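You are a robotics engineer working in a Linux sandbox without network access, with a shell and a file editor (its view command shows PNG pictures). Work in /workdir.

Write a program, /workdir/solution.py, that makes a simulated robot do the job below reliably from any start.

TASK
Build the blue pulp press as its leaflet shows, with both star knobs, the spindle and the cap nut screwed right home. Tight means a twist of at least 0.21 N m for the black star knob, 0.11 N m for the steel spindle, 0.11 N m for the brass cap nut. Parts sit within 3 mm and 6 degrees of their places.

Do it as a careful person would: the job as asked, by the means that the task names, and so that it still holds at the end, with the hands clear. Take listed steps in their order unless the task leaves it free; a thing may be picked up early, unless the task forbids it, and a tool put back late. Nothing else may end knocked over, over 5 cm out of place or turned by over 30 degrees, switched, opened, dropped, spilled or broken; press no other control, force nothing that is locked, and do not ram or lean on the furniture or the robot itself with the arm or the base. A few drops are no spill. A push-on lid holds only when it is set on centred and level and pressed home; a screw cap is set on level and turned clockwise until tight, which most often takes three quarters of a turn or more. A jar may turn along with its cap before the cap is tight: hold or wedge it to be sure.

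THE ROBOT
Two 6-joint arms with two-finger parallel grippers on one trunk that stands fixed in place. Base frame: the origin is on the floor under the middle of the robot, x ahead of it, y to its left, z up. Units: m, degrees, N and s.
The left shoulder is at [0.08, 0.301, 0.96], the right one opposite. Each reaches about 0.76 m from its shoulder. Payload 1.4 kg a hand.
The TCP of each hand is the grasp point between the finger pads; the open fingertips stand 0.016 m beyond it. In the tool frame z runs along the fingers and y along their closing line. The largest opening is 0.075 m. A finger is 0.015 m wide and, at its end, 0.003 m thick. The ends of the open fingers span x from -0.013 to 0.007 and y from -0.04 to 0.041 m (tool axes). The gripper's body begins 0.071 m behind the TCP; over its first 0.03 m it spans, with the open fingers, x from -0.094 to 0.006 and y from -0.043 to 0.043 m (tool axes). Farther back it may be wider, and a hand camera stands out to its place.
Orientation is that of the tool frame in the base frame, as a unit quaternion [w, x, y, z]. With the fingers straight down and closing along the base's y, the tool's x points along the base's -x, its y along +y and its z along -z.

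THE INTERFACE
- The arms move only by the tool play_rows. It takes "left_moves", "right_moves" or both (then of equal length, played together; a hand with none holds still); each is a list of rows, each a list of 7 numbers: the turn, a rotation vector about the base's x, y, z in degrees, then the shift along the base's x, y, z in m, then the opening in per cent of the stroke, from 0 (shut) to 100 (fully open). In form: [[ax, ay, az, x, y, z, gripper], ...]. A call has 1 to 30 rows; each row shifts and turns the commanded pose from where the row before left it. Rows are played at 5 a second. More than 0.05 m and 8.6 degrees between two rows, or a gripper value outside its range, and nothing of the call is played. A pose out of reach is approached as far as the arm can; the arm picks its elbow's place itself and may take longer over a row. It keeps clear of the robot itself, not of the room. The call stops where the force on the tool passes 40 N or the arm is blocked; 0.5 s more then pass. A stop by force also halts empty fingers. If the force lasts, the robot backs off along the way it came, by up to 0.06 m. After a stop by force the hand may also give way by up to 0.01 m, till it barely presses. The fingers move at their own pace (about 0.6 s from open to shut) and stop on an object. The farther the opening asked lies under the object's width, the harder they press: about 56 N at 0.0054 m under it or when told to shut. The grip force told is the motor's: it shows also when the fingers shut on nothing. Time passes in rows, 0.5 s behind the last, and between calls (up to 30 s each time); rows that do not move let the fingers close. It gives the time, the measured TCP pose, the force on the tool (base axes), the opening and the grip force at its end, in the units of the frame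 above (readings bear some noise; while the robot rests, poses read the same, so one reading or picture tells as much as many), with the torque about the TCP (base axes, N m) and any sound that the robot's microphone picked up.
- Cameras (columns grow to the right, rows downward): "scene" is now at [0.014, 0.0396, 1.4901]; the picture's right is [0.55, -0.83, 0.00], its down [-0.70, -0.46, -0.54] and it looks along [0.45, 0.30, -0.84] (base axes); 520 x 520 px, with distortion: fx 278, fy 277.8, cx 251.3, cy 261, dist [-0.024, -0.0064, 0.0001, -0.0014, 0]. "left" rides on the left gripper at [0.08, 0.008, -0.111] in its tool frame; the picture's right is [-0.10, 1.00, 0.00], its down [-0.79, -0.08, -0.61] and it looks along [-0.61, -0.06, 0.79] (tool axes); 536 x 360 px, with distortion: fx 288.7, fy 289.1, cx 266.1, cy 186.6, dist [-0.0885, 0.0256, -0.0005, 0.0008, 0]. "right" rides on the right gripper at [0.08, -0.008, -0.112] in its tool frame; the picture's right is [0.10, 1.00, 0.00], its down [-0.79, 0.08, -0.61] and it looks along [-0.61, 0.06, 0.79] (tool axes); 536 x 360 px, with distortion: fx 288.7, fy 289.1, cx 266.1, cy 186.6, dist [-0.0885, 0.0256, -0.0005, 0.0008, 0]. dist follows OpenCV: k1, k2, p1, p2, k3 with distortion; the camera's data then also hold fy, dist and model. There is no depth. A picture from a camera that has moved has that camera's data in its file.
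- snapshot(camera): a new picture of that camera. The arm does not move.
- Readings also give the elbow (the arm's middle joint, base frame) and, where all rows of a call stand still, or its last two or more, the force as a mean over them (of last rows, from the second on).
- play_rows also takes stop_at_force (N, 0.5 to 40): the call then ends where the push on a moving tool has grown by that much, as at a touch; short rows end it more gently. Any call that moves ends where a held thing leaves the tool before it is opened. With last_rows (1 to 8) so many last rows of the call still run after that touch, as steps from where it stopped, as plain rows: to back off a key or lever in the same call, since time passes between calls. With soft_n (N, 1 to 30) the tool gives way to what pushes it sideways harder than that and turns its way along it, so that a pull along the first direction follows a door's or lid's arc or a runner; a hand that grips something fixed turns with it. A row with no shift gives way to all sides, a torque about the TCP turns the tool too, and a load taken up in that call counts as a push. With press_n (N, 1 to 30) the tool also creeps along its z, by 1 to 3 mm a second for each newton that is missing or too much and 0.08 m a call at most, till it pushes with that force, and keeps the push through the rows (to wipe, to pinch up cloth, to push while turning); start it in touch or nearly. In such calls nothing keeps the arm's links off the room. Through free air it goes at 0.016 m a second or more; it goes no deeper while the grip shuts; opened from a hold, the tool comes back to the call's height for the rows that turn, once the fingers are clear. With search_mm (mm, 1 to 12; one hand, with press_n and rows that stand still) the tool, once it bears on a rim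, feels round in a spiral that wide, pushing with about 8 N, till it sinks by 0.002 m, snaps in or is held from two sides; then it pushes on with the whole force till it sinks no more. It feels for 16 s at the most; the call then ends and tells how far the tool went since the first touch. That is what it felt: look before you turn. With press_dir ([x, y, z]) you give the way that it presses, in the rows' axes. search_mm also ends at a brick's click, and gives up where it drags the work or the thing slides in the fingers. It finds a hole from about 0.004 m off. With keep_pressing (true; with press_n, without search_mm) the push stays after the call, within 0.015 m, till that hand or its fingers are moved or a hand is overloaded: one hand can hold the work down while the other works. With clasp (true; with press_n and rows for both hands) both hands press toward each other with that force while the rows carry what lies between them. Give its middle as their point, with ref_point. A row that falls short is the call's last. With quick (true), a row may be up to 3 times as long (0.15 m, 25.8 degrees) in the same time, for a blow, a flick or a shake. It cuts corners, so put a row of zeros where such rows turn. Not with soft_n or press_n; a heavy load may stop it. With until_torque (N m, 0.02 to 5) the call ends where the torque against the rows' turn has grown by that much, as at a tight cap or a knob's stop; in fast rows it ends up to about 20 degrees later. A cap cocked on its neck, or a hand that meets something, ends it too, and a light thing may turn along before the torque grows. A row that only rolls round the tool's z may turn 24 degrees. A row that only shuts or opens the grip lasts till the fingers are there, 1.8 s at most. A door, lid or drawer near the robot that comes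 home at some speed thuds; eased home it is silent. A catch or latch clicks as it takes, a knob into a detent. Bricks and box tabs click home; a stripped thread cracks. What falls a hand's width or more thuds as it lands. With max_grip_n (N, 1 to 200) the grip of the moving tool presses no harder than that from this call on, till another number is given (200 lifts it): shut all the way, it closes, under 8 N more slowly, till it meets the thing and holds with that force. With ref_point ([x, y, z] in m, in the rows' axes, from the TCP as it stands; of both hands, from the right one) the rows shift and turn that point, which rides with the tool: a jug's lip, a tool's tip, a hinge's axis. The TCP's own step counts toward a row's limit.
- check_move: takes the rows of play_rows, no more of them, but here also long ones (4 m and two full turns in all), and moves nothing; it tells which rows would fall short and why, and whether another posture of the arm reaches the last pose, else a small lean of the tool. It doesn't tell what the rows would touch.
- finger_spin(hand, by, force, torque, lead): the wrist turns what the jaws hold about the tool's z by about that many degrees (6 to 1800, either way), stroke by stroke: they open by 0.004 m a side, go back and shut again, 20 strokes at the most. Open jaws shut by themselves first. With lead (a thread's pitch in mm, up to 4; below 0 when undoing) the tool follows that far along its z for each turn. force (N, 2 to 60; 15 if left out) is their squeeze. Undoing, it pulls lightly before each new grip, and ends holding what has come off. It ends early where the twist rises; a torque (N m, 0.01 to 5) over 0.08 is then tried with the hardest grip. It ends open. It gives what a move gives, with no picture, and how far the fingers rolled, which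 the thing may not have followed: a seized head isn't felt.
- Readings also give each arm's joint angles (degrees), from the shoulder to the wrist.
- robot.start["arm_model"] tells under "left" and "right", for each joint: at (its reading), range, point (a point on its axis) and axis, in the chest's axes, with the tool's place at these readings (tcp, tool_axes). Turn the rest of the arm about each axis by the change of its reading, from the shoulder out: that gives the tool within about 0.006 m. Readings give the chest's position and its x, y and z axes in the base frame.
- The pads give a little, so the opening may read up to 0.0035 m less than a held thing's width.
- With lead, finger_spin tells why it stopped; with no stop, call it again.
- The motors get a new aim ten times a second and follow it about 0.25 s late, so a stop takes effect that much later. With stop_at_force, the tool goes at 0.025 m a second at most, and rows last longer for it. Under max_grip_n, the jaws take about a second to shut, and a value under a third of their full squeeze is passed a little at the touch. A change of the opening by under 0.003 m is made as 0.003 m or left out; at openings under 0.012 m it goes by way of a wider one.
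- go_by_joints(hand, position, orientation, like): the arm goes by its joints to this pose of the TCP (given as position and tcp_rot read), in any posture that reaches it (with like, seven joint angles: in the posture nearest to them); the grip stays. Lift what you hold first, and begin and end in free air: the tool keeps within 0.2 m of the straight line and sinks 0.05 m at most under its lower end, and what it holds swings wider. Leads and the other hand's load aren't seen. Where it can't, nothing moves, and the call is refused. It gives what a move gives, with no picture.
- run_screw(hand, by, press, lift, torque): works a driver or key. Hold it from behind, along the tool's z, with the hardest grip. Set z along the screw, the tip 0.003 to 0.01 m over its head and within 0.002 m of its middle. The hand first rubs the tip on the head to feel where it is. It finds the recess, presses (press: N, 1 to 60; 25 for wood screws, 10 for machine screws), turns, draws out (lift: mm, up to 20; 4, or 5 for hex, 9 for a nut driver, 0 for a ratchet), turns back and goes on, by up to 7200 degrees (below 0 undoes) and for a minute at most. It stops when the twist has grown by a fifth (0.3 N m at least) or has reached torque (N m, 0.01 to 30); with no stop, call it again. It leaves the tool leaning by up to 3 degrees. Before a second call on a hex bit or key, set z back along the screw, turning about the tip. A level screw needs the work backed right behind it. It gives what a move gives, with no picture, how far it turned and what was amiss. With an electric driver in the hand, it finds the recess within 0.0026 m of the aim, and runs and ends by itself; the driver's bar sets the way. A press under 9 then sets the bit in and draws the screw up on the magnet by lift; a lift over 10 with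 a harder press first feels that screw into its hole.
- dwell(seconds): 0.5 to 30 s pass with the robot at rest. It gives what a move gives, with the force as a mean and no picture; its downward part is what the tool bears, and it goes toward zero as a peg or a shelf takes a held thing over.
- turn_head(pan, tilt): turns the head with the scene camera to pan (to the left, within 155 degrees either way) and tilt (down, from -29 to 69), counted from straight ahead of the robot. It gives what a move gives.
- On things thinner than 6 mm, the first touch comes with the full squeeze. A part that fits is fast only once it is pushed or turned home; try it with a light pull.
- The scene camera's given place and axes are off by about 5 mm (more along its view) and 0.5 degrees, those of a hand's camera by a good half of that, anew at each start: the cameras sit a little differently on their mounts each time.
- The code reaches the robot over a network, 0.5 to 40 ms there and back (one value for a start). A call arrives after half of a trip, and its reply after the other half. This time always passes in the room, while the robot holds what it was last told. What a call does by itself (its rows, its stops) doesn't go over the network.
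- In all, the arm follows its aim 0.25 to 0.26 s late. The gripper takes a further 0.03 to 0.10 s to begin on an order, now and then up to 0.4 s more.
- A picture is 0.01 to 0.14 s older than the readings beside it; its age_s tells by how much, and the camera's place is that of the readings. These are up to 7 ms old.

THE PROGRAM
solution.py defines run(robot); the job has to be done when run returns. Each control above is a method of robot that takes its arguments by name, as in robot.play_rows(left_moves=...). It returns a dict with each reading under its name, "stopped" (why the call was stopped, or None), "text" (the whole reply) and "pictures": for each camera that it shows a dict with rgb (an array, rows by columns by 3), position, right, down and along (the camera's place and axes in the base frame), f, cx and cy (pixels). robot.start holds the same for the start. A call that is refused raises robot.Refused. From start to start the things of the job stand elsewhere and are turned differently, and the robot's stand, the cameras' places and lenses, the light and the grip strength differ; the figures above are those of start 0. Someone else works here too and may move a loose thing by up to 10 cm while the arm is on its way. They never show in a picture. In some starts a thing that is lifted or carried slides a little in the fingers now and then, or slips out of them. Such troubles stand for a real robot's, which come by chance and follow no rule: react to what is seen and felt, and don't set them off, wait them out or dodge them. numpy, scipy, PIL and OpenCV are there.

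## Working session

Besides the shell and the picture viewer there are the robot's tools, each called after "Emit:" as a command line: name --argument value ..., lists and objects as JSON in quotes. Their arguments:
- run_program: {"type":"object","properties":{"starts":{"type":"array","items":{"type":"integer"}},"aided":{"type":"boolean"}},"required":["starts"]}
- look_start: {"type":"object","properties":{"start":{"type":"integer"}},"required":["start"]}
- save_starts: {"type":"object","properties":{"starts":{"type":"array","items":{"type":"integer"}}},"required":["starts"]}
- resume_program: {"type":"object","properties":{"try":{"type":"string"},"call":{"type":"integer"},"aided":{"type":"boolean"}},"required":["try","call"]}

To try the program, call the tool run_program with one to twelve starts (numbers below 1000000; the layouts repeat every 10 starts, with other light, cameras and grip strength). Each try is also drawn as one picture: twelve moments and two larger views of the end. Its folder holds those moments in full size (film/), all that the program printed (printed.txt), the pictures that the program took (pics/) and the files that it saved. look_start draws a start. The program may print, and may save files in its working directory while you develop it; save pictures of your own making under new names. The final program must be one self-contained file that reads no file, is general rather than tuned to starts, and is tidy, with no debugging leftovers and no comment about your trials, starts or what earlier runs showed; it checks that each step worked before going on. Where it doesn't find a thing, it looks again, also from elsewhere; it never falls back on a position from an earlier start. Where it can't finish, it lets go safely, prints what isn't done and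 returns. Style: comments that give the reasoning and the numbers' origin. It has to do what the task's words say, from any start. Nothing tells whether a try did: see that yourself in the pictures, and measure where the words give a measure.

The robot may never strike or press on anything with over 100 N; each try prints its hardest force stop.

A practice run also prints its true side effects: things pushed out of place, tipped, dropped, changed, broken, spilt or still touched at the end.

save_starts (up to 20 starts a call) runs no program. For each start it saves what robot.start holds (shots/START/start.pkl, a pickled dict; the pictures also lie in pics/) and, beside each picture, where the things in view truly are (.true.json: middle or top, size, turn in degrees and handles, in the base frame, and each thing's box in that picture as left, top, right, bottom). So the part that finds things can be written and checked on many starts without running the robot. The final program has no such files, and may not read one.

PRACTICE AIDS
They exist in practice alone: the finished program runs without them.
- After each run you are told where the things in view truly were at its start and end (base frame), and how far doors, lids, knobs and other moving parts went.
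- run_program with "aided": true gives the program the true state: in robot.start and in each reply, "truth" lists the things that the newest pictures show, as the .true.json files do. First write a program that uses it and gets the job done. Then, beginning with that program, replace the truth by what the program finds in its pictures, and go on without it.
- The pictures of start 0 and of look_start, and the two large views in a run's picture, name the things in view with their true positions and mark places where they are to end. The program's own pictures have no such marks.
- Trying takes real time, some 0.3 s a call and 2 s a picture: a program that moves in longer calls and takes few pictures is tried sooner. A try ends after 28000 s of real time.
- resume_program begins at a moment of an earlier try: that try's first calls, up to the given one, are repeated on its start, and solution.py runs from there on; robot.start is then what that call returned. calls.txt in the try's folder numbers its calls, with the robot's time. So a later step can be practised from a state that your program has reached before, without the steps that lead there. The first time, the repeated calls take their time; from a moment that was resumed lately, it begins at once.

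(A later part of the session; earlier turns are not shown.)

Emit:
run_program --starts '[140,141,142,143,144,145,146,147,148,149]' --aided true

```text
start 140: the program ran to its end; ended at 2851 s after 1607 calls; force stops 0; side effects: none; picture: runs/029_start140/film.png
truly, at the start (base frame, m): white drip cup middle [0.15, 0.497, 0.756], turned 153.0 degrees; steel juice dish middle [0.208, 0.415, 0.751], turned -49.0 degrees; white drain disc middle [0.267, 0.284, 0.747], turned -45.0 degrees; steel press basket middle [0.422, 0.523, 0.77], turned -129.0 degrees; wooden ram middle [0.294, 0.58, 0.77], turned 126.0 degrees; steel pillar middle [0.435, 0.216, 0.78], turned 62.0 degrees; steel pillar middle [0.475, 0.473, 0.78], turned -34.0 degrees; blue yoke middle [0.39, 0.174, 0.751], turned 125.0 degrees; red hand wheel middle [0.521, 0.064, 0.752], turned -29.0 degrees; black star knob middle [0.639, 0.194, 0.75], turned 64.0 degrees; black star knob middle [0.547, 0.185, 0.75], turned -79.0 degrees; steel spindle middle [0.571, 0.36, 0.755], turned 88.0 degrees; brass cap nut middle [0.646, 0.305, 0.75], turned 17.0 degrees; blue press base middle [0.389, 0.361, 0.828], turned -45.0 degrees; wooden parts holder middle [0.52, 0.265, 0.763], turned -45.0 degrees
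truly, at the end (base frame, m): white drip cup middle [0.351, 0.324, 0.768], turned 47.0 degrees; steel juice dish middle [0.399, 0.371, 0.803], turned -46.0 degrees; steel press basket middle [0.409, 0.381, 0.826], turned -174.0 degrees; wooden ram middle [0.409, 0.382, 0.84], turned 105.0 degrees; steel pillar middle [0.463, 0.329, 0.842], turned 77.0 degrees; steel pillar middle [0.357, 0.435, 0.842], turned 11.0 degrees; blue yoke middle [0.41, 0.382, 0.893], turned 135.0 degrees; red hand wheel middle [0.41, 0.381, 0.936], turned 3.0 degrees; black star knob middle [0.463, 0.329, 0.91], turned 15.0 degrees; black star knob middle [0.357, 0.435, 0.91], turned -124.0 degrees; steel spindle middle [0.41, 0.382, 0.915], turned -180.0 degrees; brass cap nut middle [0.41, 0.382, 0.958], turned -9.0 degrees; blue press base middle [0.389, 0.361, 0.828], turned -45.0 degrees
The left arm stopped in row 8 (left hand): the held thing left the tool; the commanded pose is now the measured one; trying again
The nut won't go in; trying again
The press is built.

start 141: the program ran to its end; ended at 4431 s after 2667 calls; force stops 0; side effects: none; picture: runs/029_start141/film.png
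truly, at the start (base frame, m): white drip cup middle [0.524, 0.176, 0.756], turned -126.0 degrees; steel juice dish middle [0.348, 0.139, 0.751], turned -38.0 degrees; white drain disc middle [0.341, -0.029, 0.747], turned -80.0 degrees; steel press basket middle [0.488, 0.05, 0.77], turned -118.0 degrees; wooden ram middle [0.61, 0.119, 0.77], turned 91.0 degrees; steel pillar middle [0.632, -0.111, 0.78], turned 50.0 degrees; steel pillar middle [0.669, -0.431, 0.78], turned -2.0 degrees; blue yoke middle [0.32, -0.203, 0.751], turned 100.0 degrees; red hand wheel middle [0.376, -0.469, 0.752], turned -169.0 degrees; black star knob middle [0.388, -0.346, 0.75], turned -22.0 degrees; black star knob middle [0.617, -0.459, 0.75], turned -128.0 degrees; steel spindle middle [0.615, -0.276, 0.755], turned 53.0 degrees; brass cap nut middle [0.52, -0.344, 0.75], turned -54.0 degrees; green bottle middle [0.346, 0.324, 0.78], turned -110.0 degrees; purple bottle middle [0.418, 0.324, 0.78], turned -96.0 degrees; brown carton back bottom flap middle [0.364, 0.48, 0.751], turned to 0.0 degrees (shut 90.0, open 0.0)
truly, at the end (base frame, m): white drip cup middle [0.428, -0.119, 0.768], turned -161.0 degrees; steel juice dish middle [0.495, -0.12, 0.803], turned -90.0 degrees; steel press basket middle [0.508, -0.12, 0.826], turned -89.0 degrees; wooden ram middle [0.508, -0.12, 0.84], turned 53.0 degrees; steel pillar middle [0.51, -0.045, 0.842], turned 22.0 degrees; steel pillar middle [0.51, -0.195, 0.842], turned -2.0 degrees; blue yoke middle [0.51, -0.12, 0.893], turned 90.0 degrees; red hand wheel middle [0.509, -0.12, 0.936], turned -49.0 degrees; black star knob middle [0.51, -0.045, 0.91], turned 78.0 degrees; black star knob middle [0.51, -0.195, 0.91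], turned -53.0 degrees; steel spindle middle [0.51, -0.12, 0.915], turned 113.0 degrees; brass cap nut middle [0.368, 0.119, 0.75], turned -112.0 degrees; green bottle middle [0.346, 0.324, 0.78], turned -110.0 degrees; orange bottle middle [0.382, 0.26, 0.78], turned -103.0 degrees; purple bottle middle [0.418, 0.324, 0.78], turned -96.0 degrees; yellow bottle middle [0.454, 0.26, 0.78], turned -89.0 degrees
truly, parts that move: brown carton back bottom flap turns from 90 (shut) to 0 (open) degrees: 0 at the start, 0 to 0 on the way, 0 at the end
The yoke is not where it was; trying again
The right arm stopped in row 7 (right hand): the held thing left the tool; the commanded pose is now the measured one; trying again
The right arm stopped in row 5 (right hand): the held thing left the tool; the commanded pose is now the measured one; trying again
The nut won't go in; trying again
The nut won't go in; trying again
The nut is not where it was; trying again
The press is not where it was; trying again
The nut won't go in; trying again
The nut is not seen in its place; trying again
The fingers missed the nut; trying again
Not done: nut

start 142: the program ran to its end; ended at 2886 s after 1496 calls; force stops 0; side effects: none; picture: runs/029_start142/film.png
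truly, at the start (base frame, m): white drip cup middle [0.532, 0.23, 0.756], turned 104.0 degrees; steel juice dish middle [0.408, 0.15, 0.751], turned -176.0 degrees; white drain disc middle [0.369, -0.002, 0.747], turned 88.0 degrees; steel press basket middle [0.513, 0.135, 0.77], turned -82.0 degrees; wooden ram middle [0.627, 0.131, 0.77], turned 153.0 degrees; steel pillar middle [0.533, -0.422, 0.78], turned -94.0 degrees; steel pillar middle [0.614, -0.318, 0.78], turned -168.0 degrees; blue yoke middle [0.395, -0.187, 0.751], turned -83.0 degrees; red hand wheel middle [0.423, -0.383, 0.752], turned 37.0 degrees; black star knob middle [0.476, -0.293, 0.75], turned 96.0 degrees; black star knob middle [0.537, -0.294, 0.75], turned -72.0 degrees; steel spindle middle [0.74, -0.087, 0.754], turned 140.0 degrees; brass cap nut middle [0.61, -0.364, 0.75], turned 51.0 degrees; green bottle middle [0.396, 0.374, 0.78], turned -110.0 degrees; orange bottle middle [0.432, 0.31, 0.78], turned -103.0 degrees; purple bottle middle [0.468, 0.374, 0.78], turned -96.0 degrees
truly, at the end (base frame, m): white drip cup middle [0.479, -0.07, 0.768], turned 59.0 degrees; steel juice dish middle [0.546, -0.07, 0.803], turned -90.0 degrees; steel press basket middle [0.56, -0.069, 0.826], turned -134.0 degrees; wooden ram middle [0.561, -0.069, 0.84], turned 146.0 degrees; steel pillar middle [0.56, -0.144, 0.842], turned -18.0 degrees; steel pillar middle [0.559, 0.005, 0.842], turned -108.0 degrees; blue yoke middle [0.56, -0.07, 0.893], turned -91.0 degrees; red hand wheel middle [0.559, -0.07, 0.936], turned 132.0 degrees; black star knob middle [0.56, 0.005, 0.91], turned 101.0 degrees; black star knob middle [0.56, -0.145, 0.91], turned 33.0 degrees; steel spindle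 middle [0.56, -0.07, 0.915], turned 118.0 degrees; brass cap nut middle [0.56, -0.07, 0.958], turned 85.0 degrees; green bottle middle [0.396, 0.374, 0.78], turned -110.0 degrees; orange bottle middle [0.432, 0.31, 0.78], turned -103.0 degrees
The dish is not where it was; trying again
The fingers missed the spindle; trying again
The press is built.

start 143: the program ran to its end; ended at 3216 s after 1911 calls; force stops 0; side effects: none; picture: runs/029_start143/film.png
truly, at the start (base frame, m): white drip cup middle [0.509, 0.188, 0.756], turned -80.0 degrees; steel juice dish middle [0.394, 0.116, 0.751], turned -161.0 degrees; white drain disc middle [0.34, -0.103, 0.747], turned -6.0 degrees; steel press basket middle [0.524, 0.086, 0.77], turned -90.0 degrees; wooden ram middle [0.626, 0.243, 0.77], turned -139.0 degrees; steel pillar middle [0.349, -0.176, 0.78], turned -95.0 degrees; steel pillar middle [0.61, -0.304, 0.78], turned 170.0 degrees; blue yoke middle [0.353, -0.386, 0.751], turned -87.0 degrees; red hand wheel middle [0.661, -0.38, 0.752], turned -15.0 degrees; black star knob middle [0.412, -0.342, 0.75], turned -84.0 degrees; black star knob middle [0.497, -0.388, 0.75], turned -163.0 degrees; steel spindle middle [0.522, -0.238, 0.762], turned 27.0 degrees; brass cap nut middle [0.48, -0.458, 0.75], turned -127.0 degrees; green bottle middle [0.346, 0.374, 0.78], turned -110.0 degrees; orange bottle middle [0.382, 0.31, 0.78], turned -103.0 degrees; purple bottle middle [0.418, 0.374, 0.78], turned -96.0 degrees
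truly, at the end (base frame, m): white drip cup middle [0.429, -0.069, 0.768], turned -79.0 degrees; steel juice dish middle [0.495, -0.07, 0.803], turned -90.0 degrees; steel press basket middle [0.509, -0.07, 0.826], turned -21.0 degrees; wooden ram middle [0.51, -0.071, 0.84], turned 161.0 degrees; steel pillar middle [0.511, 0.004, 0.842], turned -44.0 degrees; steel pillar middle [0.509, -0.145, 0.842], turned -176.0 degrees; blue yoke middle [0.509, -0.07, 0.893], turned 89.0 degrees; red hand wheel middle [0.51, -0.07, 0.936], turned 7.0 degrees; black star knob middle [0.511, 0.005, 0.91], turned 9.0 degrees; black star knob middle [0.51, -0.145, 0.91], turned -47.0 degrees; steel spindle middle [0.509, -0.07, 0.915], turned 84.0 degrees; brass cap nut middle [0.509, -0.07, 0.958], turned -34.0 degrees; green bottle middle [0.346, 0.374, 0.78], turned -110.0 degrees; orange bottle middle [0.382, 0.31, 0.78], turned -103.0 degrees; purple bottle middle [0.418, 0.374, 0.78], turned -96.0 degrees; yellow bottle middle [0.454, 0.31, 0.78], turned -89.0 degrees
The yoke is not where it was; trying again
The press is built.

start 144: the program ran to its end; ended at 3002 s after 1723 calls; force stops 0; side effects: none; picture: runs/029_start144/film.png
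truly, at the start (base frame, m): white drip cup middle [0.674, 0.211, 0.756], turned 176.0 degrees; steel juice dish middle [0.354, 0.253, 0.751], turned -7.0 degrees; white drain disc middle [0.393, 0.135, 0.747], turned -108.0 degrees; steel press basket middle [0.499, 0.167, 0.77], turned -115.0 degrees; wooden ram middle [0.623, 0.124, 0.77], turned -59.0 degrees; steel pillar middle [0.375, -0.267, 0.78], turned -172.0 degrees; steel pillar middle [0.54, -0.283, 0.78], turned 89.0 degrees; blue yoke middle [0.353, -0.122, 0.751], turned -93.0 degrees; red hand wheel middle [0.378, -0.354, 0.752], turned 112.0 degrees; black star knob middle [0.467, -0.241, 0.75], turned -179.0 degrees; black star knob middle [0.573, -0.385, 0.75], turned -144.0 degrees; steel spindle middle [0.628, -0.234, 0.755], turned 86.0 degrees; wooden parts holder middle [0.505, -0.18, 0.763], turned -90.0 degrees; blue press base middle [0.481, -0.02, 0.828], turned -90.0 degrees; orange bottle middle [0.382, 0.36, 0.78], turned -103.0 degrees; yellow bottle middle [0.454, 0.36, 0.78], turned -89.0 degrees
truly, at the end (base frame, m): white drip cup middle [0.429, -0.02, 0.768], turned -154.0 degrees; steel juice dish middle [0.496, -0.02, 0.803], turned -90.0 degrees; steel press basket middle [0.509, -0.02, 0.826], turned -52.0 degrees; wooden ram middle [0.51, -0.02, 0.84], turned -72.0 degrees; steel pillar middle [0.511, 0.055, 0.842], turned -97.0 degrees; steel pillar middle [0.51, -0.094, 0.842], turned 149.0 degrees; blue yoke middle [0.51, -0.02, 0.893], turned -90.0 degrees; red hand wheel middle [0.51, -0.02, 0.936], turned -157.0 degrees; black star knob middle [0.51, 0.055, 0.91], turned 159.0 degrees; black star knob middle [0.51, -0.095, 0.91], turned -62.0 degrees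; steel spindle middle [0.51, -0.02, 0.915], turned 111.0 degrees; brass cap nut middle [0.51, -0.02, 0.958], turned 32.0 degrees; orange bottle middle [0.382, 0.36, 0.78], turned -103.0 degrees; green bottle middle [0.346, 0.424, 0.78], turned -110.0 degrees
No clear way for the right arm; trying again
The right arm stopped in row 7 (right hand): the held thing left the tool; the commanded pose is now the measured one; trying again
The press is built.

start 145: the program ran to its end; ended at 2655 s after 1370 calls; force stops 0; side effects: none; picture: runs/029_start145/film.png
truly, at the start (base frame, m): white drip cup middle [0.451, 0.283, 0.756], turned 4.0 degrees; steel juice dish middle [0.402, 0.171, 0.751], turned 62.0 degrees; white drain disc middle [0.33, 0.027, 0.747], turned -89.0 degrees; steel press basket middle [0.582, 0.152, 0.77], turned -3.0 degrees; wooden ram middle [0.608, 0.273, 0.77], turned -44.0 degrees; steel pillar middle [0.402, -0.148, 0.78], turned -43.0 degrees; steel pillar middle [0.627, -0.054, 0.78], turned -95.0 degrees; blue yoke middle [0.335, -0.122, 0.751], turned -83.0 degrees; red hand wheel middle [0.369, -0.343, 0.752], turned -61.0 degrees; black star knob middle [0.458, -0.258, 0.75], turned 3.0 degrees; black star knob middle [0.53, -0.29, 0.75], turned 30.0 degrees; steel spindle middle [0.63, -0.213, 0.755], turned -85.0 degrees; brass cap nut middle [0.538, -0.375, 0.75], turned 37.0 degrees; green bottle middle [0.346, 0.424, 0.78], turned -110.0 degrees; orange bottle middle [0.382, 0.36, 0.78], turned -103.0 degrees; purple bottle middle [0.418, 0.424, 0.78], turned -96.0 degrees
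truly, at the end (base frame, m): white drip cup middle [0.429, -0.02, 0.768], turned -19.0 degrees; steel juice dish middle [0.496, -0.021, 0.803], turned -89.0 degrees; steel press basket middle [0.511, -0.02, 0.826], turned 28.0 degrees; wooden ram middle [0.511, -0.02, 0.84], turned -96.0 degrees; steel pillar middle [0.509, -0.095, 0.842], turned 16.0 degrees; steel pillar middle [0.509, 0.055, 0.842], turned -96.0 degrees; blue yoke middle [0.51, -0.019, 0.893], turned -90.0 degrees; red hand wheel middle [0.51, -0.02, 0.936], turned 34.0 degrees; black star knob middle [0.51, 0.055, 0.91], turned -37.0 degrees; black star knob middle [0.51, -0.095, 0.91], turned 104.0 degrees; steel spindle middle [0.51, -0.019, 0.915], turned 165.0 degrees; brass cap nut middle [0.51, -0.019, 0.958], turned 139.0 degrees; green bottle middle [0.346, 0.424, 0.78], turned -110.0 degrees; orange bottle middle [0.382, 0.36, 0.78], turned -103.0 degrees; purple bottle middle [0.418, 0.424, 0.78], turned -96.0 degrees; yellow bottle middle [0.454, 0.36, 0.78], turned -89.0 degrees
The knob is not where it was; trying again
The fingers missed the spindle; trying again
The press is built.

start 146: the program ran to its end; ended at 4500 s after 3104 calls; force stops 0; side effects: none; picture: runs/029_start146/film.png
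truly, at the start (base frame, m): white drip cup middle [0.401, 0.273, 0.756], turned -165.0 degrees; steel juice dish middle [0.397, 0.395, 0.751], turned 168.0 degrees; white drain disc middle [0.327, 0.187, 0.747], turned -89.0 degrees; steel press basket middle [0.511, 0.287, 0.77], turned -93.0 degrees; wooden ram middle [0.535, 0.427, 0.77], turned -176.0 degrees; steel pillar middle [0.647, 0.128, 0.78], turned -80.0 degrees; steel pillar middle [0.346, -0.144, 0.78], turned -25.0 degrees; blue yoke middle [0.346, 0.008, 0.751], turned -92.0 degrees; red hand wheel middle [0.6, -0.221, 0.752], turned -80.0 degrees; black star knob middle [0.403, -0.233, 0.75], turned 136.0 degrees; black star knob middle [0.566, -0.134, 0.75], turned -120.0 degrees; steel spindle middle [0.635, -0.06, 0.755], turned 172.0 degrees; brass cap nut middle [0.642, -0.129, 0.75], turned 169.0 degrees; wooden parts holder middle [0.463, -0.041, 0.763], turned -81.0 degrees; blue press base middle [0.481, 0.13, 0.828], turned -90.0 degrees; orange bottle middle [0.382, 0.51, 0.78], turned -103.0 degrees
truly, at the end (base frame, m): white drip cup middle [0.428, 0.131, 0.768], turned 150.0 degrees; steel juice dish middle [0.495, 0.13, 0.803], turned -91.0 degrees; steel press basket middle [0.51, 0.13, 0.826], turned -109.0 degrees; wooden ram middle [0.511, 0.13, 0.84], turned 129.0 degrees; steel pillar middle [0.511, 0.205, 0.842], turned -75.0 degrees; steel pillar middle [0.508, 0.055, 0.842], turned 35.0 degrees; blue yoke middle [0.51, 0.13, 0.893], turned -91.0 degrees; red hand wheel middle [0.51, 0.13, 0.936], turned -17.0 degrees; black star knob middle [0.509, 0.055, 0.91], turned 104.0 degrees; black star knob middle [0.511, 0.205, 0.91], turned -155.0 degrees; steel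 spindle middle [0.51, 0.13, 0.915], turned -170.0 degrees; brass cap nut middle [0.51, 0.13, 0.958], turned -176.0 degrees
The cup is not where it was; trying again
The nut turns and turns; trying again
Not done: nut

start 147: the program ran to its end; ended at 2468 s after 1240 calls; force stops 0; side effects: none; picture: runs/029_start147/film.png
truly, at the start (base frame, m): white drip cup middle [0.656, 0.257, 0.756], turned 130.0 degrees; steel juice dish middle [0.338, 0.242, 0.751], turned -132.0 degrees; white drain disc middle [0.345, 0.086, 0.747], turned -115.0 degrees; steel press basket middle [0.476, 0.185, 0.77], turned -167.0 degrees; wooden ram middle [0.512, 0.308, 0.77], turned 81.0 degrees; steel pillar middle [0.503, -0.17, 0.78], turned 39.0 degrees; steel pillar middle [0.597, 0.052, 0.78], turned -100.0 degrees; blue yoke middle [0.329, -0.063, 0.751], turned -91.0 degrees; red hand wheel middle [0.364, -0.28, 0.752], turned -97.0 degrees; black star knob middle [0.468, -0.343, 0.75], turned -132.0 degrees; black star knob middle [0.488, -0.278, 0.75], turned -18.0 degrees; steel spindle middle [0.608, -0.123, 0.755], turned -104.0 degrees; brass cap nut middle [0.485, -0.216, 0.75], turned 117.0 degrees; wooden parts holder middle [0.505, -0.13, 0.763], turned -90.0 degrees; blue press base middle [0.481, 0.03, 0.828], turned -90.0 degrees; orange bottle middle [0.382, 0.41, 0.78], turned -103.0 degrees
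truly, at the end (base frame, m): white drip cup middle [0.427, 0.03, 0.768], turned 132.0 degrees; steel juice dish middle [0.495, 0.029, 0.803], turned -88.0 degrees; steel press basket middle [0.51, 0.029, 0.826], turned -136.0 degrees; wooden ram middle [0.511, 0.028, 0.84], turned 22.0 degrees; steel pillar middle [0.509, -0.045, 0.842], turned 94.0 degrees; steel pillar middle [0.51, 0.106, 0.842], turned -78.0 degrees; blue yoke middle [0.51, 0.031, 0.893], turned -90.0 degrees; red hand wheel middle [0.51, 0.03, 0.936], turned -12.0 degrees; black star knob middle [0.51, -0.045, 0.91], turned -31.0 degrees; black star knob middle [0.51, 0.105, 0.91], turned 65.0 degrees; steel spindle middle [0.51, 0.031, 0.915], turned -96.0 degrees; brass cap nut middle [0.51, 0.031, 0.958], turned -173.0 degrees; orange bottle middle [0.382, 0.41, 0.78], turned -103.0 degrees; green bottle middle [0.346, 0.474, 0.78], turned -110.0 degrees
The press is built.

start 148: the program ran to its end; ended at 2828 s after 1496 calls; force stops 0; side effects: none; picture: runs/029_start148/film.png
truly, at the start (base frame, m): white drip cup middle [0.582, 0.022, 0.756], turned 13.0 degrees; steel juice dish middle [0.399, 0.115, 0.751], turned 80.0 degrees; white drain disc middle [0.388, 0.001, 0.747], turned -82.0 degrees; steel press basket middle [0.538, 0.128, 0.77], turned 45.0 degrees; wooden ram middle [0.691, 0.187, 0.77], turned -34.0 degrees; steel pillar middle [0.418, -0.176, 0.78], turned -103.0 degrees; steel pillar middle [0.355, -0.125, 0.78], turned 2.0 degrees; blue yoke middle [0.358, -0.315, 0.751], turned 83.0 degrees; red hand wheel middle [0.464, -0.47, 0.752], turned -127.0 degrees; black star knob middle [0.483, -0.368, 0.75], turned -20.0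 degrees; black star knob middle [0.447, -0.289, 0.75], turned 84.0 degrees; steel spindle middle [0.661, -0.271, 0.755], turned -5.0 degrees; green bottle middle [0.396, 0.324, 0.78], turned -110.0 degrees; brown carton back bottom flap middle [0.414, 0.48, 0.751], turned to 0.0 degrees (shut 90.0, open 0.0); purple bottle middle [0.468, 0.324, 0.78], turned -96.0 degrees; orange bottle middle [0.432, 0.26, 0.78], turned -103.0 degrees
truly, at the end (base frame, m): white drip cup middle [0.475, -0.118, 0.768], turned 6.0 degrees; steel juice dish middle [0.544, -0.12, 0.803], turned -90.0 degrees; steel press basket middle [0.559, -0.121, 0.826], turned -8.0 degrees; wooden ram middle [0.56, -0.121, 0.84], turned -79.0 degrees; steel pillar middle [0.557, -0.196, 0.842], turned -60.0 degrees; steel pillar middle [0.56, -0.046, 0.842], turned 45.0 degrees; blue yoke middle [0.558, -0.12, 0.893], turned 89.0 degrees; red hand wheel middle [0.558, -0.12, 0.936], turned -33.0 degrees; black star knob middle [0.557, -0.196, 0.91], turned 117.0 degrees; black star knob middle [0.56, -0.046, 0.91], turned 165.0 degrees; steel spindle middle [0.558, -0.12, 0.915], turned -167.0 degrees; brass cap nut middle [0.558, -0.12, 0.958], turned -116.0 degrees; green bottle middle [0.396, 0.324, 0.78], turned -110.0 degrees; orange bottle middle [0.432, 0.26, 0.78], turned -103.0 degrees; purple bottle middle [0.468, 0.324, 0.78], turned -96.0 degrees
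truly, parts that move: brown carton back bottom flap turns from 90 (shut) to 0 (open) degrees: 0 at the start, 0 to 0 on the way, 0 at the end
The right arm stopped in row 8 (right hand): the held thing left the tool; the commanded pose is now the measured one; trying again
The press is not where it was; trying again
The press is built.

start 149: the program ran to its end; ended at 2748 s after 1453 calls; force stops 0; side effects: none; picture: runs/029_start149/film.png
truly, at the start (base frame, m): white drip cup middle [0.505, 0.437, 0.756], turned -136.0 degrees; steel juice dish middle [0.265, 0.357, 0.751], turned -67.0 degrees; white drain disc middle [0.307, 0.243, 0.747], turned -42.0 degrees; steel press basket middle [0.378, 0.435, 0.77], turned -45.0 degrees; wooden ram middle [0.34, 0.568, 0.77], turned -36.0 degrees; steel pillar middle [0.444, 0.048, 0.78], turned 75.0 degrees; steel pillar middle [0.328, 0.172, 0.78], turned -39.0 degrees; blue yoke middle [0.443, 0.13, 0.751], turned -41.0 degrees; red hand wheel middle [0.783, 0.227, 0.752], turned -94.0 degrees; black star knob middle [0.688, 0.064, 0.75], turned 40.0 degrees; black star knob middle [0.658, 0.298, 0.75], turned -43.0 degrees; steel spindle middle [0.551, 0.193, 0.754], turned -105.0 degrees; brass cap nut middle [0.617, 0.108, 0.75], turned -79.0 degrees; blue press base middle [0.46, 0.29, 0.828], turned -45.0 degrees; purple bottle middle [0.102, 0.56, 0.78], turned -51.0 degrees; green bottle middle [0.051, 0.509, 0.78], turned -65.0 degrees
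truly, at the end (base frame, m): white drip cup middle [0.423, 0.254, 0.768], turned -45.0 degrees; steel juice dish middle [0.47, 0.301, 0.803], turned -45.0 degrees; steel press basket middle [0.479, 0.31, 0.826], turned -51.0 degrees; wooden ram middle [0.479, 0.31, 0.84], turned -59.0 degrees; steel pillar middle [0.534, 0.257, 0.842], turned 120.0 degrees; steel pillar middle [0.427, 0.364, 0.842], turned -9.0 degrees; blue yoke middle [0.481, 0.312, 0.893], turned -45.0 degrees; red hand wheel middle [0.48, 0.312, 0.936], turned -97.0 degrees; black star knob middle [0.534, 0.258, 0.91], turned 7.0 degrees; black star knob middle [0.428, 0.364, 0.91], turned -61.0 degrees; steel spindle middle [0.481, 0.312, 0.915], turned -172.0 degrees; brass cap nut middle [0.481, 0.312, 0.958], turned -66.0 degrees; orange bottle middle [0.122, 0.489, 0.78], turned -58.0 degrees; yellow bottle middle [0.173, 0.54, 0.78], turned -44.0 degrees; green bottle middle [0.051, 0.509, 0.78], turned -65.0 degrees; blue press base middle [0.46, 0.29, 0.828], turned -45.0 degrees
The left arm stopped in row 13 (left hand): the held thing left the tool; the commanded pose is now the measured one; trying again
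The nut is not where it was; trying again
The press is built.
```

```bash
cd /workdir; sed -n '/checkpoint wheel/,$p' runs/029_start146/dev.txt | grep -v "^   trim" | cut -c1-170 | awk '!/ step /' | head -130
```

```text
== checkpoint wheel 1127 t 2070.2 wall 4288 cpu 182 MB 441
[1127] plan nut 0.74 1 50 105.00 82.50 True
[1132] eye #132 0.60 1.00
[1134] eye #133 0.64 1.00
[1143] grip [ 0.1 -0.   0.2 -1.  -0.1 -0.5] 0.0247
[1145] hold #134 0.58 0.67 0.67 [ 0.  -2.4 -0.  -1.5 -0.1  2. ] inhand [-2.1 -0.1 10. ] 47.60
[1149] hold #135 0.66 0.69 0.59 [-0.  -0.6  0.  -1.6  0.1  2.1] inhand [-3.6 -0.1 12. ] 47.00
[1153] sight #136 0.67 0.68 inhand [-3.5 -0.1 11.9] 47.60
[1160] sight #137 0.65 0.70 inhand [-3.2 -0.1 11.9] 49.50
[1160] miss [ 1.6 -1.6 -0.4 -0.   0.8  0.7]
[1168] sight #138 0.65 0.67 inhand [-3.5 -0.  12.3] 49.80
[1168] miss [ 1.1 -1.5 -0.2 -0.1 -0.2 -1.9]
[1169] depth -0.0003 [  1.6  -1.4  22.5   0.5   0.5 -10.3]
[1176] sight #139 0.65 0.62 inhand [-3.2 -0.1 11.8] 49.70
[1176] miss [ 1.4 -1.8 -0.1  0.7  0.7 -2. ]
[1188] sight #140 0.65 0.68 inhand [-3.3 -0.1 11.9] 48.90
[1188] miss [ 1.5 -1.8 -0.1  0.5  0.5  6.1]
[1193] sight #141 0.65 0.68 inhand [-3.2  0.  11.9] 46.00
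[1193] miss [-1.5  1.6  0.2 -0.4  0.3  1.6]
[1194] depth 0.0001 [-1.9  1.3 22.8  0.   0.5 -9.9]
[1196] hold #142 0.60 0.58 0.52 [-0.  -1.   0.  -0.3 -0.   0.1] inhand [-3.3  0.  11.8] 45.00
[1211] sight #143 0.62 0.64 inhand [-3.3 -0.  12. ] 44.30
[1211] miss [-2.3  2.2  0.7  0.3  0.3  1.8]
[1212] depth -0.0009 [ -3.    1.9  23.3  -0.6  -0.4 -10.9]
[1217] sight #144 0.65 0.71 inhand [-3.  -0.  11.5] 42.50
[1234] sight #145 0.67 0.26 inhand [-2.8  0.  11.9] 41.80
[1235] hold #146 0.27 0.40 0.28 [ 0.  -0.1 -0.  -2.1 -0.1 -1.2] inhand [-4.9 -0.1 10.6] 41.60
[1235] miss [-0.9  1.7 -1.1 -5.2 -5.1  0. ]
[1247] sight #147 0.67 0.41 inhand [-4.9 -0.1 10.5] 41.70
[1247] miss [-0.5  0.6 -0.1  0.3  0.2  1.8]
[1248] depth 0.0039 [-0.9  0.6 22.6  7.2  7.4 -6.1]
[1254] seat [ -3.2   2.1  22.5  -0.7  -0.9 -11.8]
[1258] sight #148 0.68 0.62
[1258] set nut [-0.48 -0.3   0.06] 1.25 -22.49 0.62
   truth before [([0.51, 0.13, 0.964], -175.0, 0)]
[1258] strokes nut 0.61 0 50 90.00 127.50
[1264] eye #149 0.53 1.00
   true [([0.51, 0.13, 0.964], -172.0, 0)]
[1266] eye #150 0.57 0.98
   true [([0.51, 0.13, 0.964], -172.0, 0)]
[1274] stroke False False 127.40 0.0600 0.0247 0.0062
[1278] stroke False False 127.63 0.10 0.0243 0.0059
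[1282] stroke False False 127.52 0.0800 0.0243 0.0055
[1286] eye #151 0.66 1.00
   true [([0.51, 0.13, 0.963], 169.0, 0)]
[1286] high [  0.    0.  -45.    0.   -0.    5.2]
[1288] stroke False False 128.27 0.0700 0.0243 0.0052
[1292] stroke False False 127.89 0.0700 0.0243 0.0049
[1296] stroke False False 128.17 0.0700 0.0243 0.0045
[1300] eye #152 0.60 0.98
   true [([0.51, 0.13, 0.962], 168.0, 0)]
[1300] high [  0.    0.  -69.4   0.   -0.    4.3]
[1302] stroke False False 128.20 0.0600 0.0243 0.0043
[1306] stroke False False 127.97 0.0400 0.0243 0.0039
[1310] stroke False False 128.17 0.0600 0.0243 0.0036
[1314] eye #153 0.66 0.98
   true [([0.51, 0.13, 0.961], 168.0, 0)]
[1314] high [ -0.   -0.  -93.7   0.   -0.    3.2]
[1316] stroke False False 128.21 0.0600 0.0243 0.0032
[1320] stroke False False 127.76 0.0400 0.0243 0.0029
[1324] stroke False False 128.08 0.11 0.0243 0.0025
[1328] eye #154 0.71 1.00
   true [([0.51, 0.13, 0.96], 168.0, 0)]
[1328] high [  -0.    -0.  -117.8    0.    -0.     2.2]
[1330] stroke False False 127.90 0.0700 0.0243 0.0022
[1334] stroke False False 127.98 0.0600 0.0243 0.0018
[1338] stroke False False 128.00 0.0700 0.0243 0.0015
[1342] eye #155 0.74 0.98
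   true [([0.51, 0.13, 0.959], 168.0, 0)]
[1342] high [  -0.    -0.  -141.6    0.    -0.     1.2]
[1344] stroke False False 128.03 0.0900 0.0243 0.0012
[1348] stroke False False 128.22 0.0400 0.0243 0.0008
[1367] stroke True True 113.97 0.44 0.0241 0.0005
[1372] eye #156 0.57 0.98
   true [([0.51, 0.13, 0.958], -175.0, 0)]
[1372] high [  -0.    -0.  -151.9    0.    -0.     0.2]
[1380] stroke True True 26.05 0.50 0.0241 0.0002
[1385] eye #157 0.61 0.98
   true [([0.51, 0.13, 0.958], -175.0, 0)]
[1385] high [  -0.    -0.  -177.9   -0.    -0.     0.3]
[1393] stroke True True 24.93 0.44 0.0239 0.0003
[1398] eye #158 0.64 0.98
   true [([0.51, 0.13, 0.958], -175.0, 0)]
[1398] high [  0.    0.  157.2  -0.   -0.    0.3]
[1406] stroke True True 25.19 0.47 0.0241 0.0003
[1411] eye #159 0.57 1.00
   true [([0.51, 0.13, 0.958], -175.0, 0)]
[1411] high [  0.    0.  132.   -0.   -0.    0.3]
[1419] stroke True True 25.64 0.45 0.0241 0.0003
[1424] eye #160 0.68 0.98
   true [([0.51, 0.13, 0.958], -175.0, 0)]
[1424] high [  0.    0.  106.3   0.   -0.    0.3]
[1432] stroke True True 25.29 0.44 0.0241 0.0003
[1437] eye #161 0.62 0.98
   true [([0.51, 0.13, 0.958], -175.0, 0)]
[1437] high [ 0.   0.  81.  -0.  -0.   0.3]
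[1445] stroke True True 25.28 0.50 0.0241 0.0003
[1450] eye #162 0.60 0.98
   true [([0.51, 0.13, 0.958], -175.0, 0)]
[1450] high [ 0.   0.  55.8  0.  -0.   0.2]
[1459] stroke True True 26.81 0.51 0.0241 0.0002
[1464] eye #163 0.60 1.00
   true [([0.51, 0.13, 0.958], -175.0, 0)]
[1464] high [ 0.   0.  29.   0.  -0.   0.3]
[1472] stroke True True 24.73 0.44 0.0239 0.0003
[1477] eye #164 0.63 0.98
   true [([0.51, 0.13, 0.958], -175.0, 0)]
[1477] high [ 0.   0.   4.2 -0.   0.  -1. ]
[1485] stroke True True 25.48 0.50 0.0241 -0.0010
[1490] eye #165 0.64 0.98
   true [([0.51, 0.13, 0.958], -175.0, 0)]
[1490] high [  0.    0.  -21.3   0.   -0.    0.2]
[1498] stroke True True 24.87 0.44 0.0241 0.0002
[1503] eye #166 0.63 1.00
   true [([0.51, 0.13, 0.958], -175.0, 0)]
[1503] high [  0.    0.  -46.1  -0.   -0.    0.3]
[1511] stroke True True 25.16 0.46 0.0241 0.0003
[1516] eye #167 0.61 0.98
   true [([0.51, 0.13, 0.958], -175.0, 0)]
[1516] high [  0.    0.  -71.3   0.   -0.    0.3]
[1524] stroke True True 25.89 0.50 0.0241 0.0003
[1529] eye #168 0.60 0.98
   true [([0.51, 0.13, 0.958], -175.0, 0)]
[1529] high [ -0.   -0.  -97.2   0.   -0.    0.3]
[1537] stroke True True 25.85 0.48 0.0241 0.0003
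[1542] eye #169 0.59 1.00
   true [([0.51, 0.13, 0.958], -175.0, 0)]
[1542] high [  -0.    -0.  -123.     0.    -0.     0.2]
[1550] stroke True True 24.85 0.45 0.0241 0.0002
[1555] eye #170 0.59 0.98
```

```bash
cd /workdir && sed -n '/checkpoint wheel/,$p' runs/029_start141/dev.txt | grep -v "^   trim" | cut -c1-190 | grep -v " miss " | head -190
```

```text
== checkpoint wheel 1217 t 2242.5 wall 4763 cpu 187 MB 446
[1217] plan nut 0.88 1 25 52.50 172.50 True
[1223] eye #140 0.73 1.00
[1225] eye #141 0.69 1.00
[1233] grip [ 0.3  0.1 -0.6 -0.5  0.9 -0.3] 0.0244
[1235] hold #142 0.58 0.58 0.48 [-0.  -1.   0.  -0.7 -0.  -0.5] inhand [-1.5 -0.1  7.6] 23.70
   ! play_rows stopped in row 5 (right hand): the held thing left the tool; the commanded pose is now the measured one [] None [([-0.05, -0.03, -0.06], [1.3, -1.0, -1.7])]
[1237] mishap the right arm stopped in row 5 (right hand): the held thing left the tool; the commanded pose is now the measured one
[1246] spot nut 0 0.40 0 0.20 0 0.34 90 0.32 90 0.41 90 0.17 90 0.27
[1246] again #143 False
[1246] spot nut 0 0.40 0 0.20 0 0.34 90 0.32 90 0.41 90 0.17 90 0.27
[1246] again #144 False
[1249] spot nut 0 0.40 0 0.29 0 0.39 0 0.25 90 0.42 90 0.29 90 0.33 90 0.15
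[1249] again #145 False
[1249] spot nut 0 0.40 0 0.29 0 0.39 0 0.25 90 0.42 90 0.29 90 0.33 90 0.15
[1249] again #146 False
[1277] spot nut 0 0.42 0 0.27 0 0.35 0 0.31 90 0.22 90 0.42 90 0.15 90 0.25
[1277] again #147 False
[1277] spot nut 0 0.42 0 0.27 0 0.35 0 0.31 90 0.22 90 0.42 90 0.15 90 0.25
[1277] again #148 False
[1300] spot nut 0 0.52 0 0.29 0 0.30 0 0.22 90 0.28 90 0.37 90 0.43 90 0.18
[1300] again #149 True
   truth [([0.53, -0.308, 0.752], 25.0, 130)] believed [0.531, -0.313, 0.745]
[1300] staging 0.43 0.39 0.83
[1300] plan nut 0.43 1 45 180.00 202.50 True
[1304] eye #150 0.33 1.00
[1306] eye #151 0.34 1.00
[1310] grip [ 0.   0.3 -0.  -0.  -0.1  0.8] 0.0248
[1312] hold #152 0.37 0.34 0.30 [-0.   0.4  0.   0.2  0.  -0.2] inhand [0.6 0.  8.5] 45.40
[1316] hold #153 0.27 0.28 0.21 [ 0.  -0.3 -0.   2.4 -0.1 -1.7] inhand [ 3.  -0.1  6.8] 45.10
[1320] sight #154 0.64 0.23 inhand [ 2.6 -0.1  7.5] 45.00
[1321] hold #155 0.27 0.25 0.25 [ 0.  -0.2 -0.  -0.1  0.   0. ] inhand [ 2.5 -0.1  7.5] 44.80
[1327] sight #156 0.66 0.24 inhand [ 1.4 -0.3  7.7] 46.40
[1328] hold #157 0.39 0.30 0.16 [ 0.   0.1 -0.  -0.2 -0.3  0.1] inhand [ 1.2 -0.6  7.8] 46.50
[1339] sight #158 0.56 0.31 inhand [ 0.9 -0.8  8.3] 46.80
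[1340] hold #159 0.39 0.38 0.15 [-0.  -0.   0.  -0.1 -0.   0.1] inhand [ 0.8 -0.8  8.4] 46.80
[1344] sight #160 0.56 0.27 inhand [ 0.2 -0.7  9.3] 46.30
[1345] hold #161 0.28 0.27 0.36 [ 0.   4.9 -0.  -7.1  0.2 -6.2] inhand [-7.7 -0.6  4. ] 51.20
[1346] depth -0.0075 [  2.6  -2.2 -23.   -9.1  -4.7 -17.5]
[1363] sight #162 0.55 0.42 inhand [-7.2 -0.4  2.8] 51.00
[1379] sight #163 0.61 0.40 inhand [-7.5 -0.4  3. ] 50.80
[1395] sight #164 0.53 0.42 inhand [-6.8 -0.5  2.4] 50.80
[1396] depth -0.0068 [ -4.6   7.3 -21.1  -7.8  -2.2 -16.8]
[1398] hold #165 0.40 0.32 0.27 [ 0.   0.2 -0.  -0.1  0.  -0.1] inhand [-6.9 -0.5  2.4] 51.00
[1414] sight #166 0.61 0.37 inhand [-7.  -0.5  2.6] 51.00
[1430] sight #167 0.63 0.41 inhand [-7.3 -0.4  3.3] 51.70
[1445] sight #168 0.62 0.39 inhand [-7.9 -0.3  3.8] 51.20
[1446] depth -0.0045 [ -3.5   7.  -20.9  -6.7  -4.9 -14.5]
[1452] sight #169 0.48 0.37 inhand [-8.2 -0.1  4.1] 51.20
[1468] sight #170 0.63 0.38 inhand [-8.7 -0.3  5.2] 49.90
[1484] sight #171 0.48 0.34 inhand [-10.4  -0.    7.1] 48.40
[1485] hold #172 0.49 0.46 0.35 [ 0.  -0.5  0.   0.5 -0.  -0.9] inhand [-9.9 -0.1  6.2] 47.90
[1500] sight #173 0.59 0.39 inhand [-8.4 -0.1  4.4] 48.70
[1501] depth -0.0044 [ -6.5  10.8 -20.5  -8.3  -4.8 -14.4]
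[1503] hold #174 0.35 0.38 0.19 [ 0.  -0.1 -0.  -0.7 -0.   0.9] inhand [-9.1 -0.1  5.3] 48.50
[1519] sight #175 0.64 0.42 inhand [-9.  -0.   5.4] 48.70
[1534] sight #176 0.63 0.41 inhand [-9.3  0.1  5.4] 52.90
[1550] sight #177 0.48 0.35 inhand [-9.1  0.3  6.6] 54.00
[1551] depth -0.0028 [  0.1   1.2 -22.8  -0.4  -1.7 -12.8]
[1567] sight #178 0.43 0.38 inhand [-9.8  0.1  6.4] 53.10
[1572] sight #179 0.44 0.28 inhand [-10.1   0.1   7.6] 52.70
[1573] hold #180 0.27 0.25 0.19 [-0.   0.1  0.  -0.  -0.  -0.2] inhand [-10.2   0.1   7.5] 52.80
[1574] depth -0.0031 [ -0.9   2.1 -23.1   0.6  -1.5 -13.1]
[1576] hold #181 0.25 0.35 0.27 [-0.   2.1  0.  -1.   0.  -0.7] inhand [-11.5   0.1   7.2] 54.90
[1589] sight #182 0.46 0.33 inhand [-10.7   0.1   8. ] 56.90
[1590] hold #183 0.25 0.20 0.17 [-0.   0.   0.  -0.  -0.  -0.5] inhand [-10.7   0.1   7.5] 56.90
[1605] sight #184 0.50 0.35 inhand [-11.8   0.2   7.9] 56.90
[1606] hold #185 0.31 0.38 0.29 [-0.  -0.8  0.  -1.4 -0.   1.6] inhand [-13.    0.1   9.4] 56.10
[1621] sight #186 0.45 0.31 inhand [-13.6   0.   10.3] 56.70
[1622] hold #187 0.36 0.28 0.17 [-0.  -0.  -0.  -0.3  0.   0. ] inhand [-13.8   0.   10.3] 56.70
[1623] depth -0.0066 [ -1.3   2.5 -25.6  -1.3  -0.7 -16.6]
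[1624] mishap the nut won't go in
[1629] hold #188 0.31 0.33 0.19 [-0.   0.   0.  -1.   0.1  1.9] inhand [-14.8   0.1  12.2] 56.70
[1629] staging -1 0.43 0.73
[1629] plan nut 0.69 1 45 180.00 15.00 False
[1638] plan nut 0.83 1 25 180.00 172.50 True
[1641] eye #189 0.47 1.00
[1643] eye #190 0.43 1.00
[1653] grip [ 0.1  0.2 -1.  -0.4 -0.6  0.4] 0.0244
[1655] hold #191 0.31 0.31 0.22 [-0.  -0.5  0.  -0.3  0.2 -0.9] inhand [-0.5  0.2  7.6] 24.40
[1659] hold #192 0.33 0.31 0.18 [-0.  -0.4  0.   0.6  0.2  0.7] inhand [0.2 0.4 8.3] 24.00
[1664] sight #193 0.67 0.30 inhand [-0.8  0.7 10. ] 23.20
[1665] hold #194 0.32 0.33 0.24 [-0.  -0.3  0.  -1.1  0.3  1.1] inhand [-1.8  1.  11.1] 22.90
[1672] sight #195 0.67 0.36 inhand [-0.9  1.1 10.3] 22.50
[1676] sight #196 0.67 0.36 inhand [-0.7  1.2 10.2] 22.20
[1677] depth -0.0006 [ -0.5  -0.1   7.9  -0.2   0.2 -10.6]
[1681] sight #197 0.66 0.35 inhand [-0.6  1.2 10.2] 22.10
[1682] hold #198 0.38 0.37 0.28 [-0.   0.   0.   0.5  0.1 -1. ] inhand [-0.1  1.3  9.2] 22.10
[1689] sight #199 0.67 0.26 inhand [-0.7  1.2 10.2] 22.00
[1690] hold #200 0.35 0.32 0.22 [-0.  -0.   0.   0.2  0.  -0.8] inhand [-0.4  1.3  9.3] 22.00
[1703] sight #201 0.66 0.34 inhand [-1.   1.2 10.6] 21.70
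[1704] hold #202 0.33 0.33 0.30 [-0.  -1.5  0.   0.8  0.1 -1.7] inhand [0.2 1.3 8.8] 20.20
[1705] depth -0.0011 [ -1.5   1.5   8.5   0.6   0.3 -11.1]
[1707] hold #203 0.41 0.38 0.29 [-0.   0.4  0.   0.5  0.  -0.9] inhand [0.6 1.3 7.9] 20.60
[1712] sight #204 0.67 0.35 inhand [-0.8  1.3  9.7] 20.20
[1713] hold #205 0.35 0.33 0.21 [-0.   0.1  0.   0.1 -0.  -0.2] inhand [-0.8  1.3  9.5] 20.30
[1720] sight #206 0.67 0.34 inhand [-1.1  1.2 10.6] 20.70
[1721] hold #207 0.34 0.36 0.27 [-0.  -1.6  0.   1.   0.1 -1.5] inhand [0.3 1.3 8.9] 19.10
[1736] sight #208 0.67 0.34 inhand [-0.4  1.3 10. ] 19.50
[1737] hold #209 0.36 0.36 0.29 [ 0.   0.4 -0.  -1.2 -0.1  1.2] inhand [-1.7  1.2 11.2] 19.90
[1738] depth 0.0006 [-2.   1.6  9.7 -2.4 -1.2 -9.4]
[1745] sight #210 0.68 0.25 inhand [-1.6  1.3 10.8] 21.50
[1746] hold #211 0.34 0.31 0.29 [-0.  -0.1  0.   0.2  0.  -0.1] inhand [-1.4  1.3 10.7] 21.40
[1753] sight #212 0.47 0.37 inhand [0.5 1.3 8.1] 21.00
[1757] sight #213 0.46 0.36 inhand [1.1 1.2 6.5] 21.60
[1758] depth -0.0028 [  0.   -1.4   9.1   0.6  -0.2 -12.8]
[1760] hold #214 0.51 0.48 0.27 [-0.   0.   0.   0.3  0.  -0.3] inhand [1.3 1.3 6.3] 21.70
[1764] sight #215 0.54 0.38 inhand [1.7 1.2 5.7] 21.90
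[1771] sight #216 0.69 0.37 inhand [3.  1.3 3.9] 23.00
[1777] sight #217 0.69 0.37 inhand [3.  1.3 3.6] 22.80
[1778] depth -0.0054 [ -0.1   0.3   6.7   1.4   0.3 -15.4]
[1789] sight #218 0.66 0.37 inhand [3.3 1.3 3.5] 23.20
[1794] sight #219 0.68 0.35 inhand [3.3 1.3 3.5] 23.60
[1795] depth -0.0049 [  0.1  -1.    8.3   0.2  -0.5 -14.9]
[1797] hold #220 0.38 0.35 0.27 [ 0.  -0.2 -0.  -0.4 -0.1  0.6] inhand [2.9 1.3 4. ] 23.40
[1805] sight #221 0.68 0.40 inhand [3.1 1.3 3.7] 23.70
[1810] sight #222 0.68 0.43 inhand [2.9 1.2 3.7] 23.20
[1811] depth -0.0053 [  0.7   0.1   4.4  -0.7   0.7 -15.3]
[1812] mishap the nut won't go in
[1817] hold #223 0.39 0.39 0.27 [ 0.  -0.  -0.  -0.2 -0.1  0.6] inhand [2.7 1.1 4.2] 23.20
[1817] staging -1 0.38 0.74
[1817] plan nut 0.55 1 25 180.00 0.0000 False
[1826] plan nut 0.68 1 50 240.00 202.50 True
[1829] eye #224 0.29 1.00
[1829] mishap the nut is not where it was
[1836] spot nut 0 0.59 0 0.30 0 0.29 0 0.32 90 0.39 90 0.41 90 0.25 90 0.23
[1836] again #225 True
   truth [([0.338, -0.003, 0.751], -56.0, 131)] believed [0.335, -0.003, 0.745]
[1836] plan nut 0.62 1 40 0.0000 202.50 True
[1839] eye #226 0.36 1.00
[1841] eye #227 0.42 1.00
[1845] grip [-0.2 -0.1  0.2 -0.8 -0.5  0.6] 0.0244
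[1847] hold #228 0.17 0.16 0.38 [  0.  -11.6  -0.   -9.1  -0.2  -3.6] inhand [-7.  -0.2  3.8] 28.50
[1851] hold #229 0.44 0.41 0.32 [ 0.   0.   0.  -0.1 -0.1 -0.4] inhand [-7.  -0.3  3.4] 28.60
[1855] sight #230 0.63 0.37 inhand [-6.8 -0.4  2.7] 29.30
[1862] sight #231 0.58 0.32 inhand [-6.1 -0.5  2.2] 30.00
[1863] hold #232 0.31 0.31 0.23 [ 0.   0.4 -0.   0.1 -0.1 -0.1] inhand [-6.  -0.6  2.1] 30.30
[1879] sight #233 0.36 0.40 inhand [-6.5 -0.6  2.4] 30.10
[1895] sight #234 0.38 0.35 inhand [-6.4 -0.5  2.4] 29.90
[1896] depth -0.0089 [ -7.3  -5.6 156.7  -4.5  -3.4 -18.9]
[1913] sight #235 0.27 0.39 inhand [-4.1 -0.7 -0.3] 28.80
[1913] mishap the press is not where it was
[1918] hold #236 0.42 0.40 0.31 [ 0.  -0.6 -0.   0.  -0.1 -0.1] inhand [-4.  -0.8 -0.4] 28.20
[1918] staging -1 0.44 0.75
[1918] plan nut 0.79 1 40 0.0000 0.0000 False
[1936] spot base 0 0.39 0 0.12 0 0.0591 0 0.0331
[1936] again #237 False
[1936] spot base 0 0.39 0 0.12 0 0.0591 0 0.0773
[1936] again #238 False
[1939] spot base 0 0.46 0 0.12 0 0.0629 0 0.0720
[1939] again #239 True
   truth [([0.48, -0.12, 0.828], -90.0, 0)] believed [0.48, -0.119, 0.824]
[1939] plan nut 0.61 1 25 0.0000 180.00 True
[1942] eye #240 0.39 1.00
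[1944] eye #241 0.41 1.00
[1952] grip [ 0.2  0.2 -0.7 -0.6 -1.   1. ] 0.0244
[1954] hold #242 0.26 0.25 0.36 [-0.   4.7  0.  -8.6  0.  -0.2] inhand [-9.7  0.   9.4] 29.40
[1959] hold #243 0.59 0.54 0.52 [-0.  -0.3 -0.  -0.4  0.1  0.2] inhand [-10.    0.1   9.6] 29.10
[1963] sight #244 0.67 0.49 inhand [-8.7 -0.2  7.4] 28.40
[1969] sight #245 0.65 0.43 inhand [-7.7 -0.4  5.8] 28.30
[1985] sight #246 0.67 0.54 inhand [-8.2 -0.3  4.9] 28.40
[2001] sight #247 0.67 0.51 inhand [-8.3 -0.3  5. ] 29.20
[2002] depth -0.0074 [   2.9    1.7 -178.8   -2.6   -0.8  -17.4]
[2019] sight #248 0.66 0.55 inhand [-8.  -0.3  4.5] 30.10
[2035] sight #249 0.68 0.55 inhand [-8.2 -0.3  4.4] 31.00
[2051] sight #250 0.67 0.47 inhand [-8.5 -0.3  4.5] 31.60
[2052] depth -0.0021 [ -6.9  -1.6 178.5 -12.5  -5.  -12.1]
[2054] hold #251 0.57 0.53 0.48 [-0.   1.1  0.   0.   0.  -0.4] inhand [-8.7 -0.3  4.2] 32.80
[2070] sight #252 0.65 0.55 inhand [-8.9 -0.3  5. ] 35.20
[2086] sight #253 0.65 0.54 inhand [-9.  -0.3  5.8] 37.20
[2102] sight #254 0.66 0.54 inhand [-9.1 -0.3  6. ] 38.00
[2103] depth -0.0032 [-13.   -5.  177.9 -11.7  -6.2 -13.2]
[2109] sight #255 0.65 0.56 inhand [-9.2 -0.2  6.4] 39.00
[2125] sight #256 0.65 0.48 inhand [-9.7 -0.   6.9] 38.70
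[2141] sight #257 0.56 0.57 inhand [-10.2   0.2   7.4] 38.40
[2156] sight #258 0.66 0.64 inhand [-9.8  0.1  7.4] 40.30
[2157] depth -0.0035 [-12.8  -4.2 177.2 -12.2  -4.6 -13.5]
[2159] hold #259 0.63 0.63 0.54 [-0.  -0.2  0.  -0.5 -0.   0.4] inhand [-10.2   0.1   7.8] 40.00
[2175] sight #260 0.65 0.59 inhand [-9.9 -0.   7.4] 40.80
[2191] sight #261 0.65 0.52 inhand [-9.7  0.   6.8] 40.20
[2207] sight #262 0.65 0.54 inhand [-10.    0.1   5.9] 40.90
[2208] depth -0.0023 [   4.2    4.4 -178.   -13.7   -4.1  -12.3]
[2225] sight #263 0.65 0.47 inhand [-10.2   0.    5.5] 42.10
[2241] sight #264 0.45 0.52 inhand [-10.4   0.    5.4] 40.90
[2256] sight #265 0.58 0.57 inhand [-9.5  0.   5.1] 43.80
[2257] depth -0.0025 [ -6.6  -3.3 177.  -11.9  -6.3 -12.5]
[2259] hold #266 0.64 0.62 0.51 [-0.  -0.2  0.  -0.7 -0.2  0.6] inhand [-10.2  -0.1   5.6] 43.50
[2275] sight #267 0.61 0.52 inhand [-10.4   0.    5.6] 45.20
[2291] sight #268 0.62 0.50 inhand [-10.4   0.1   5.5] 45.60
[2307] sight #269 0.63 0.48 inhand [-10.4   0.1   5.7] 46.00
```

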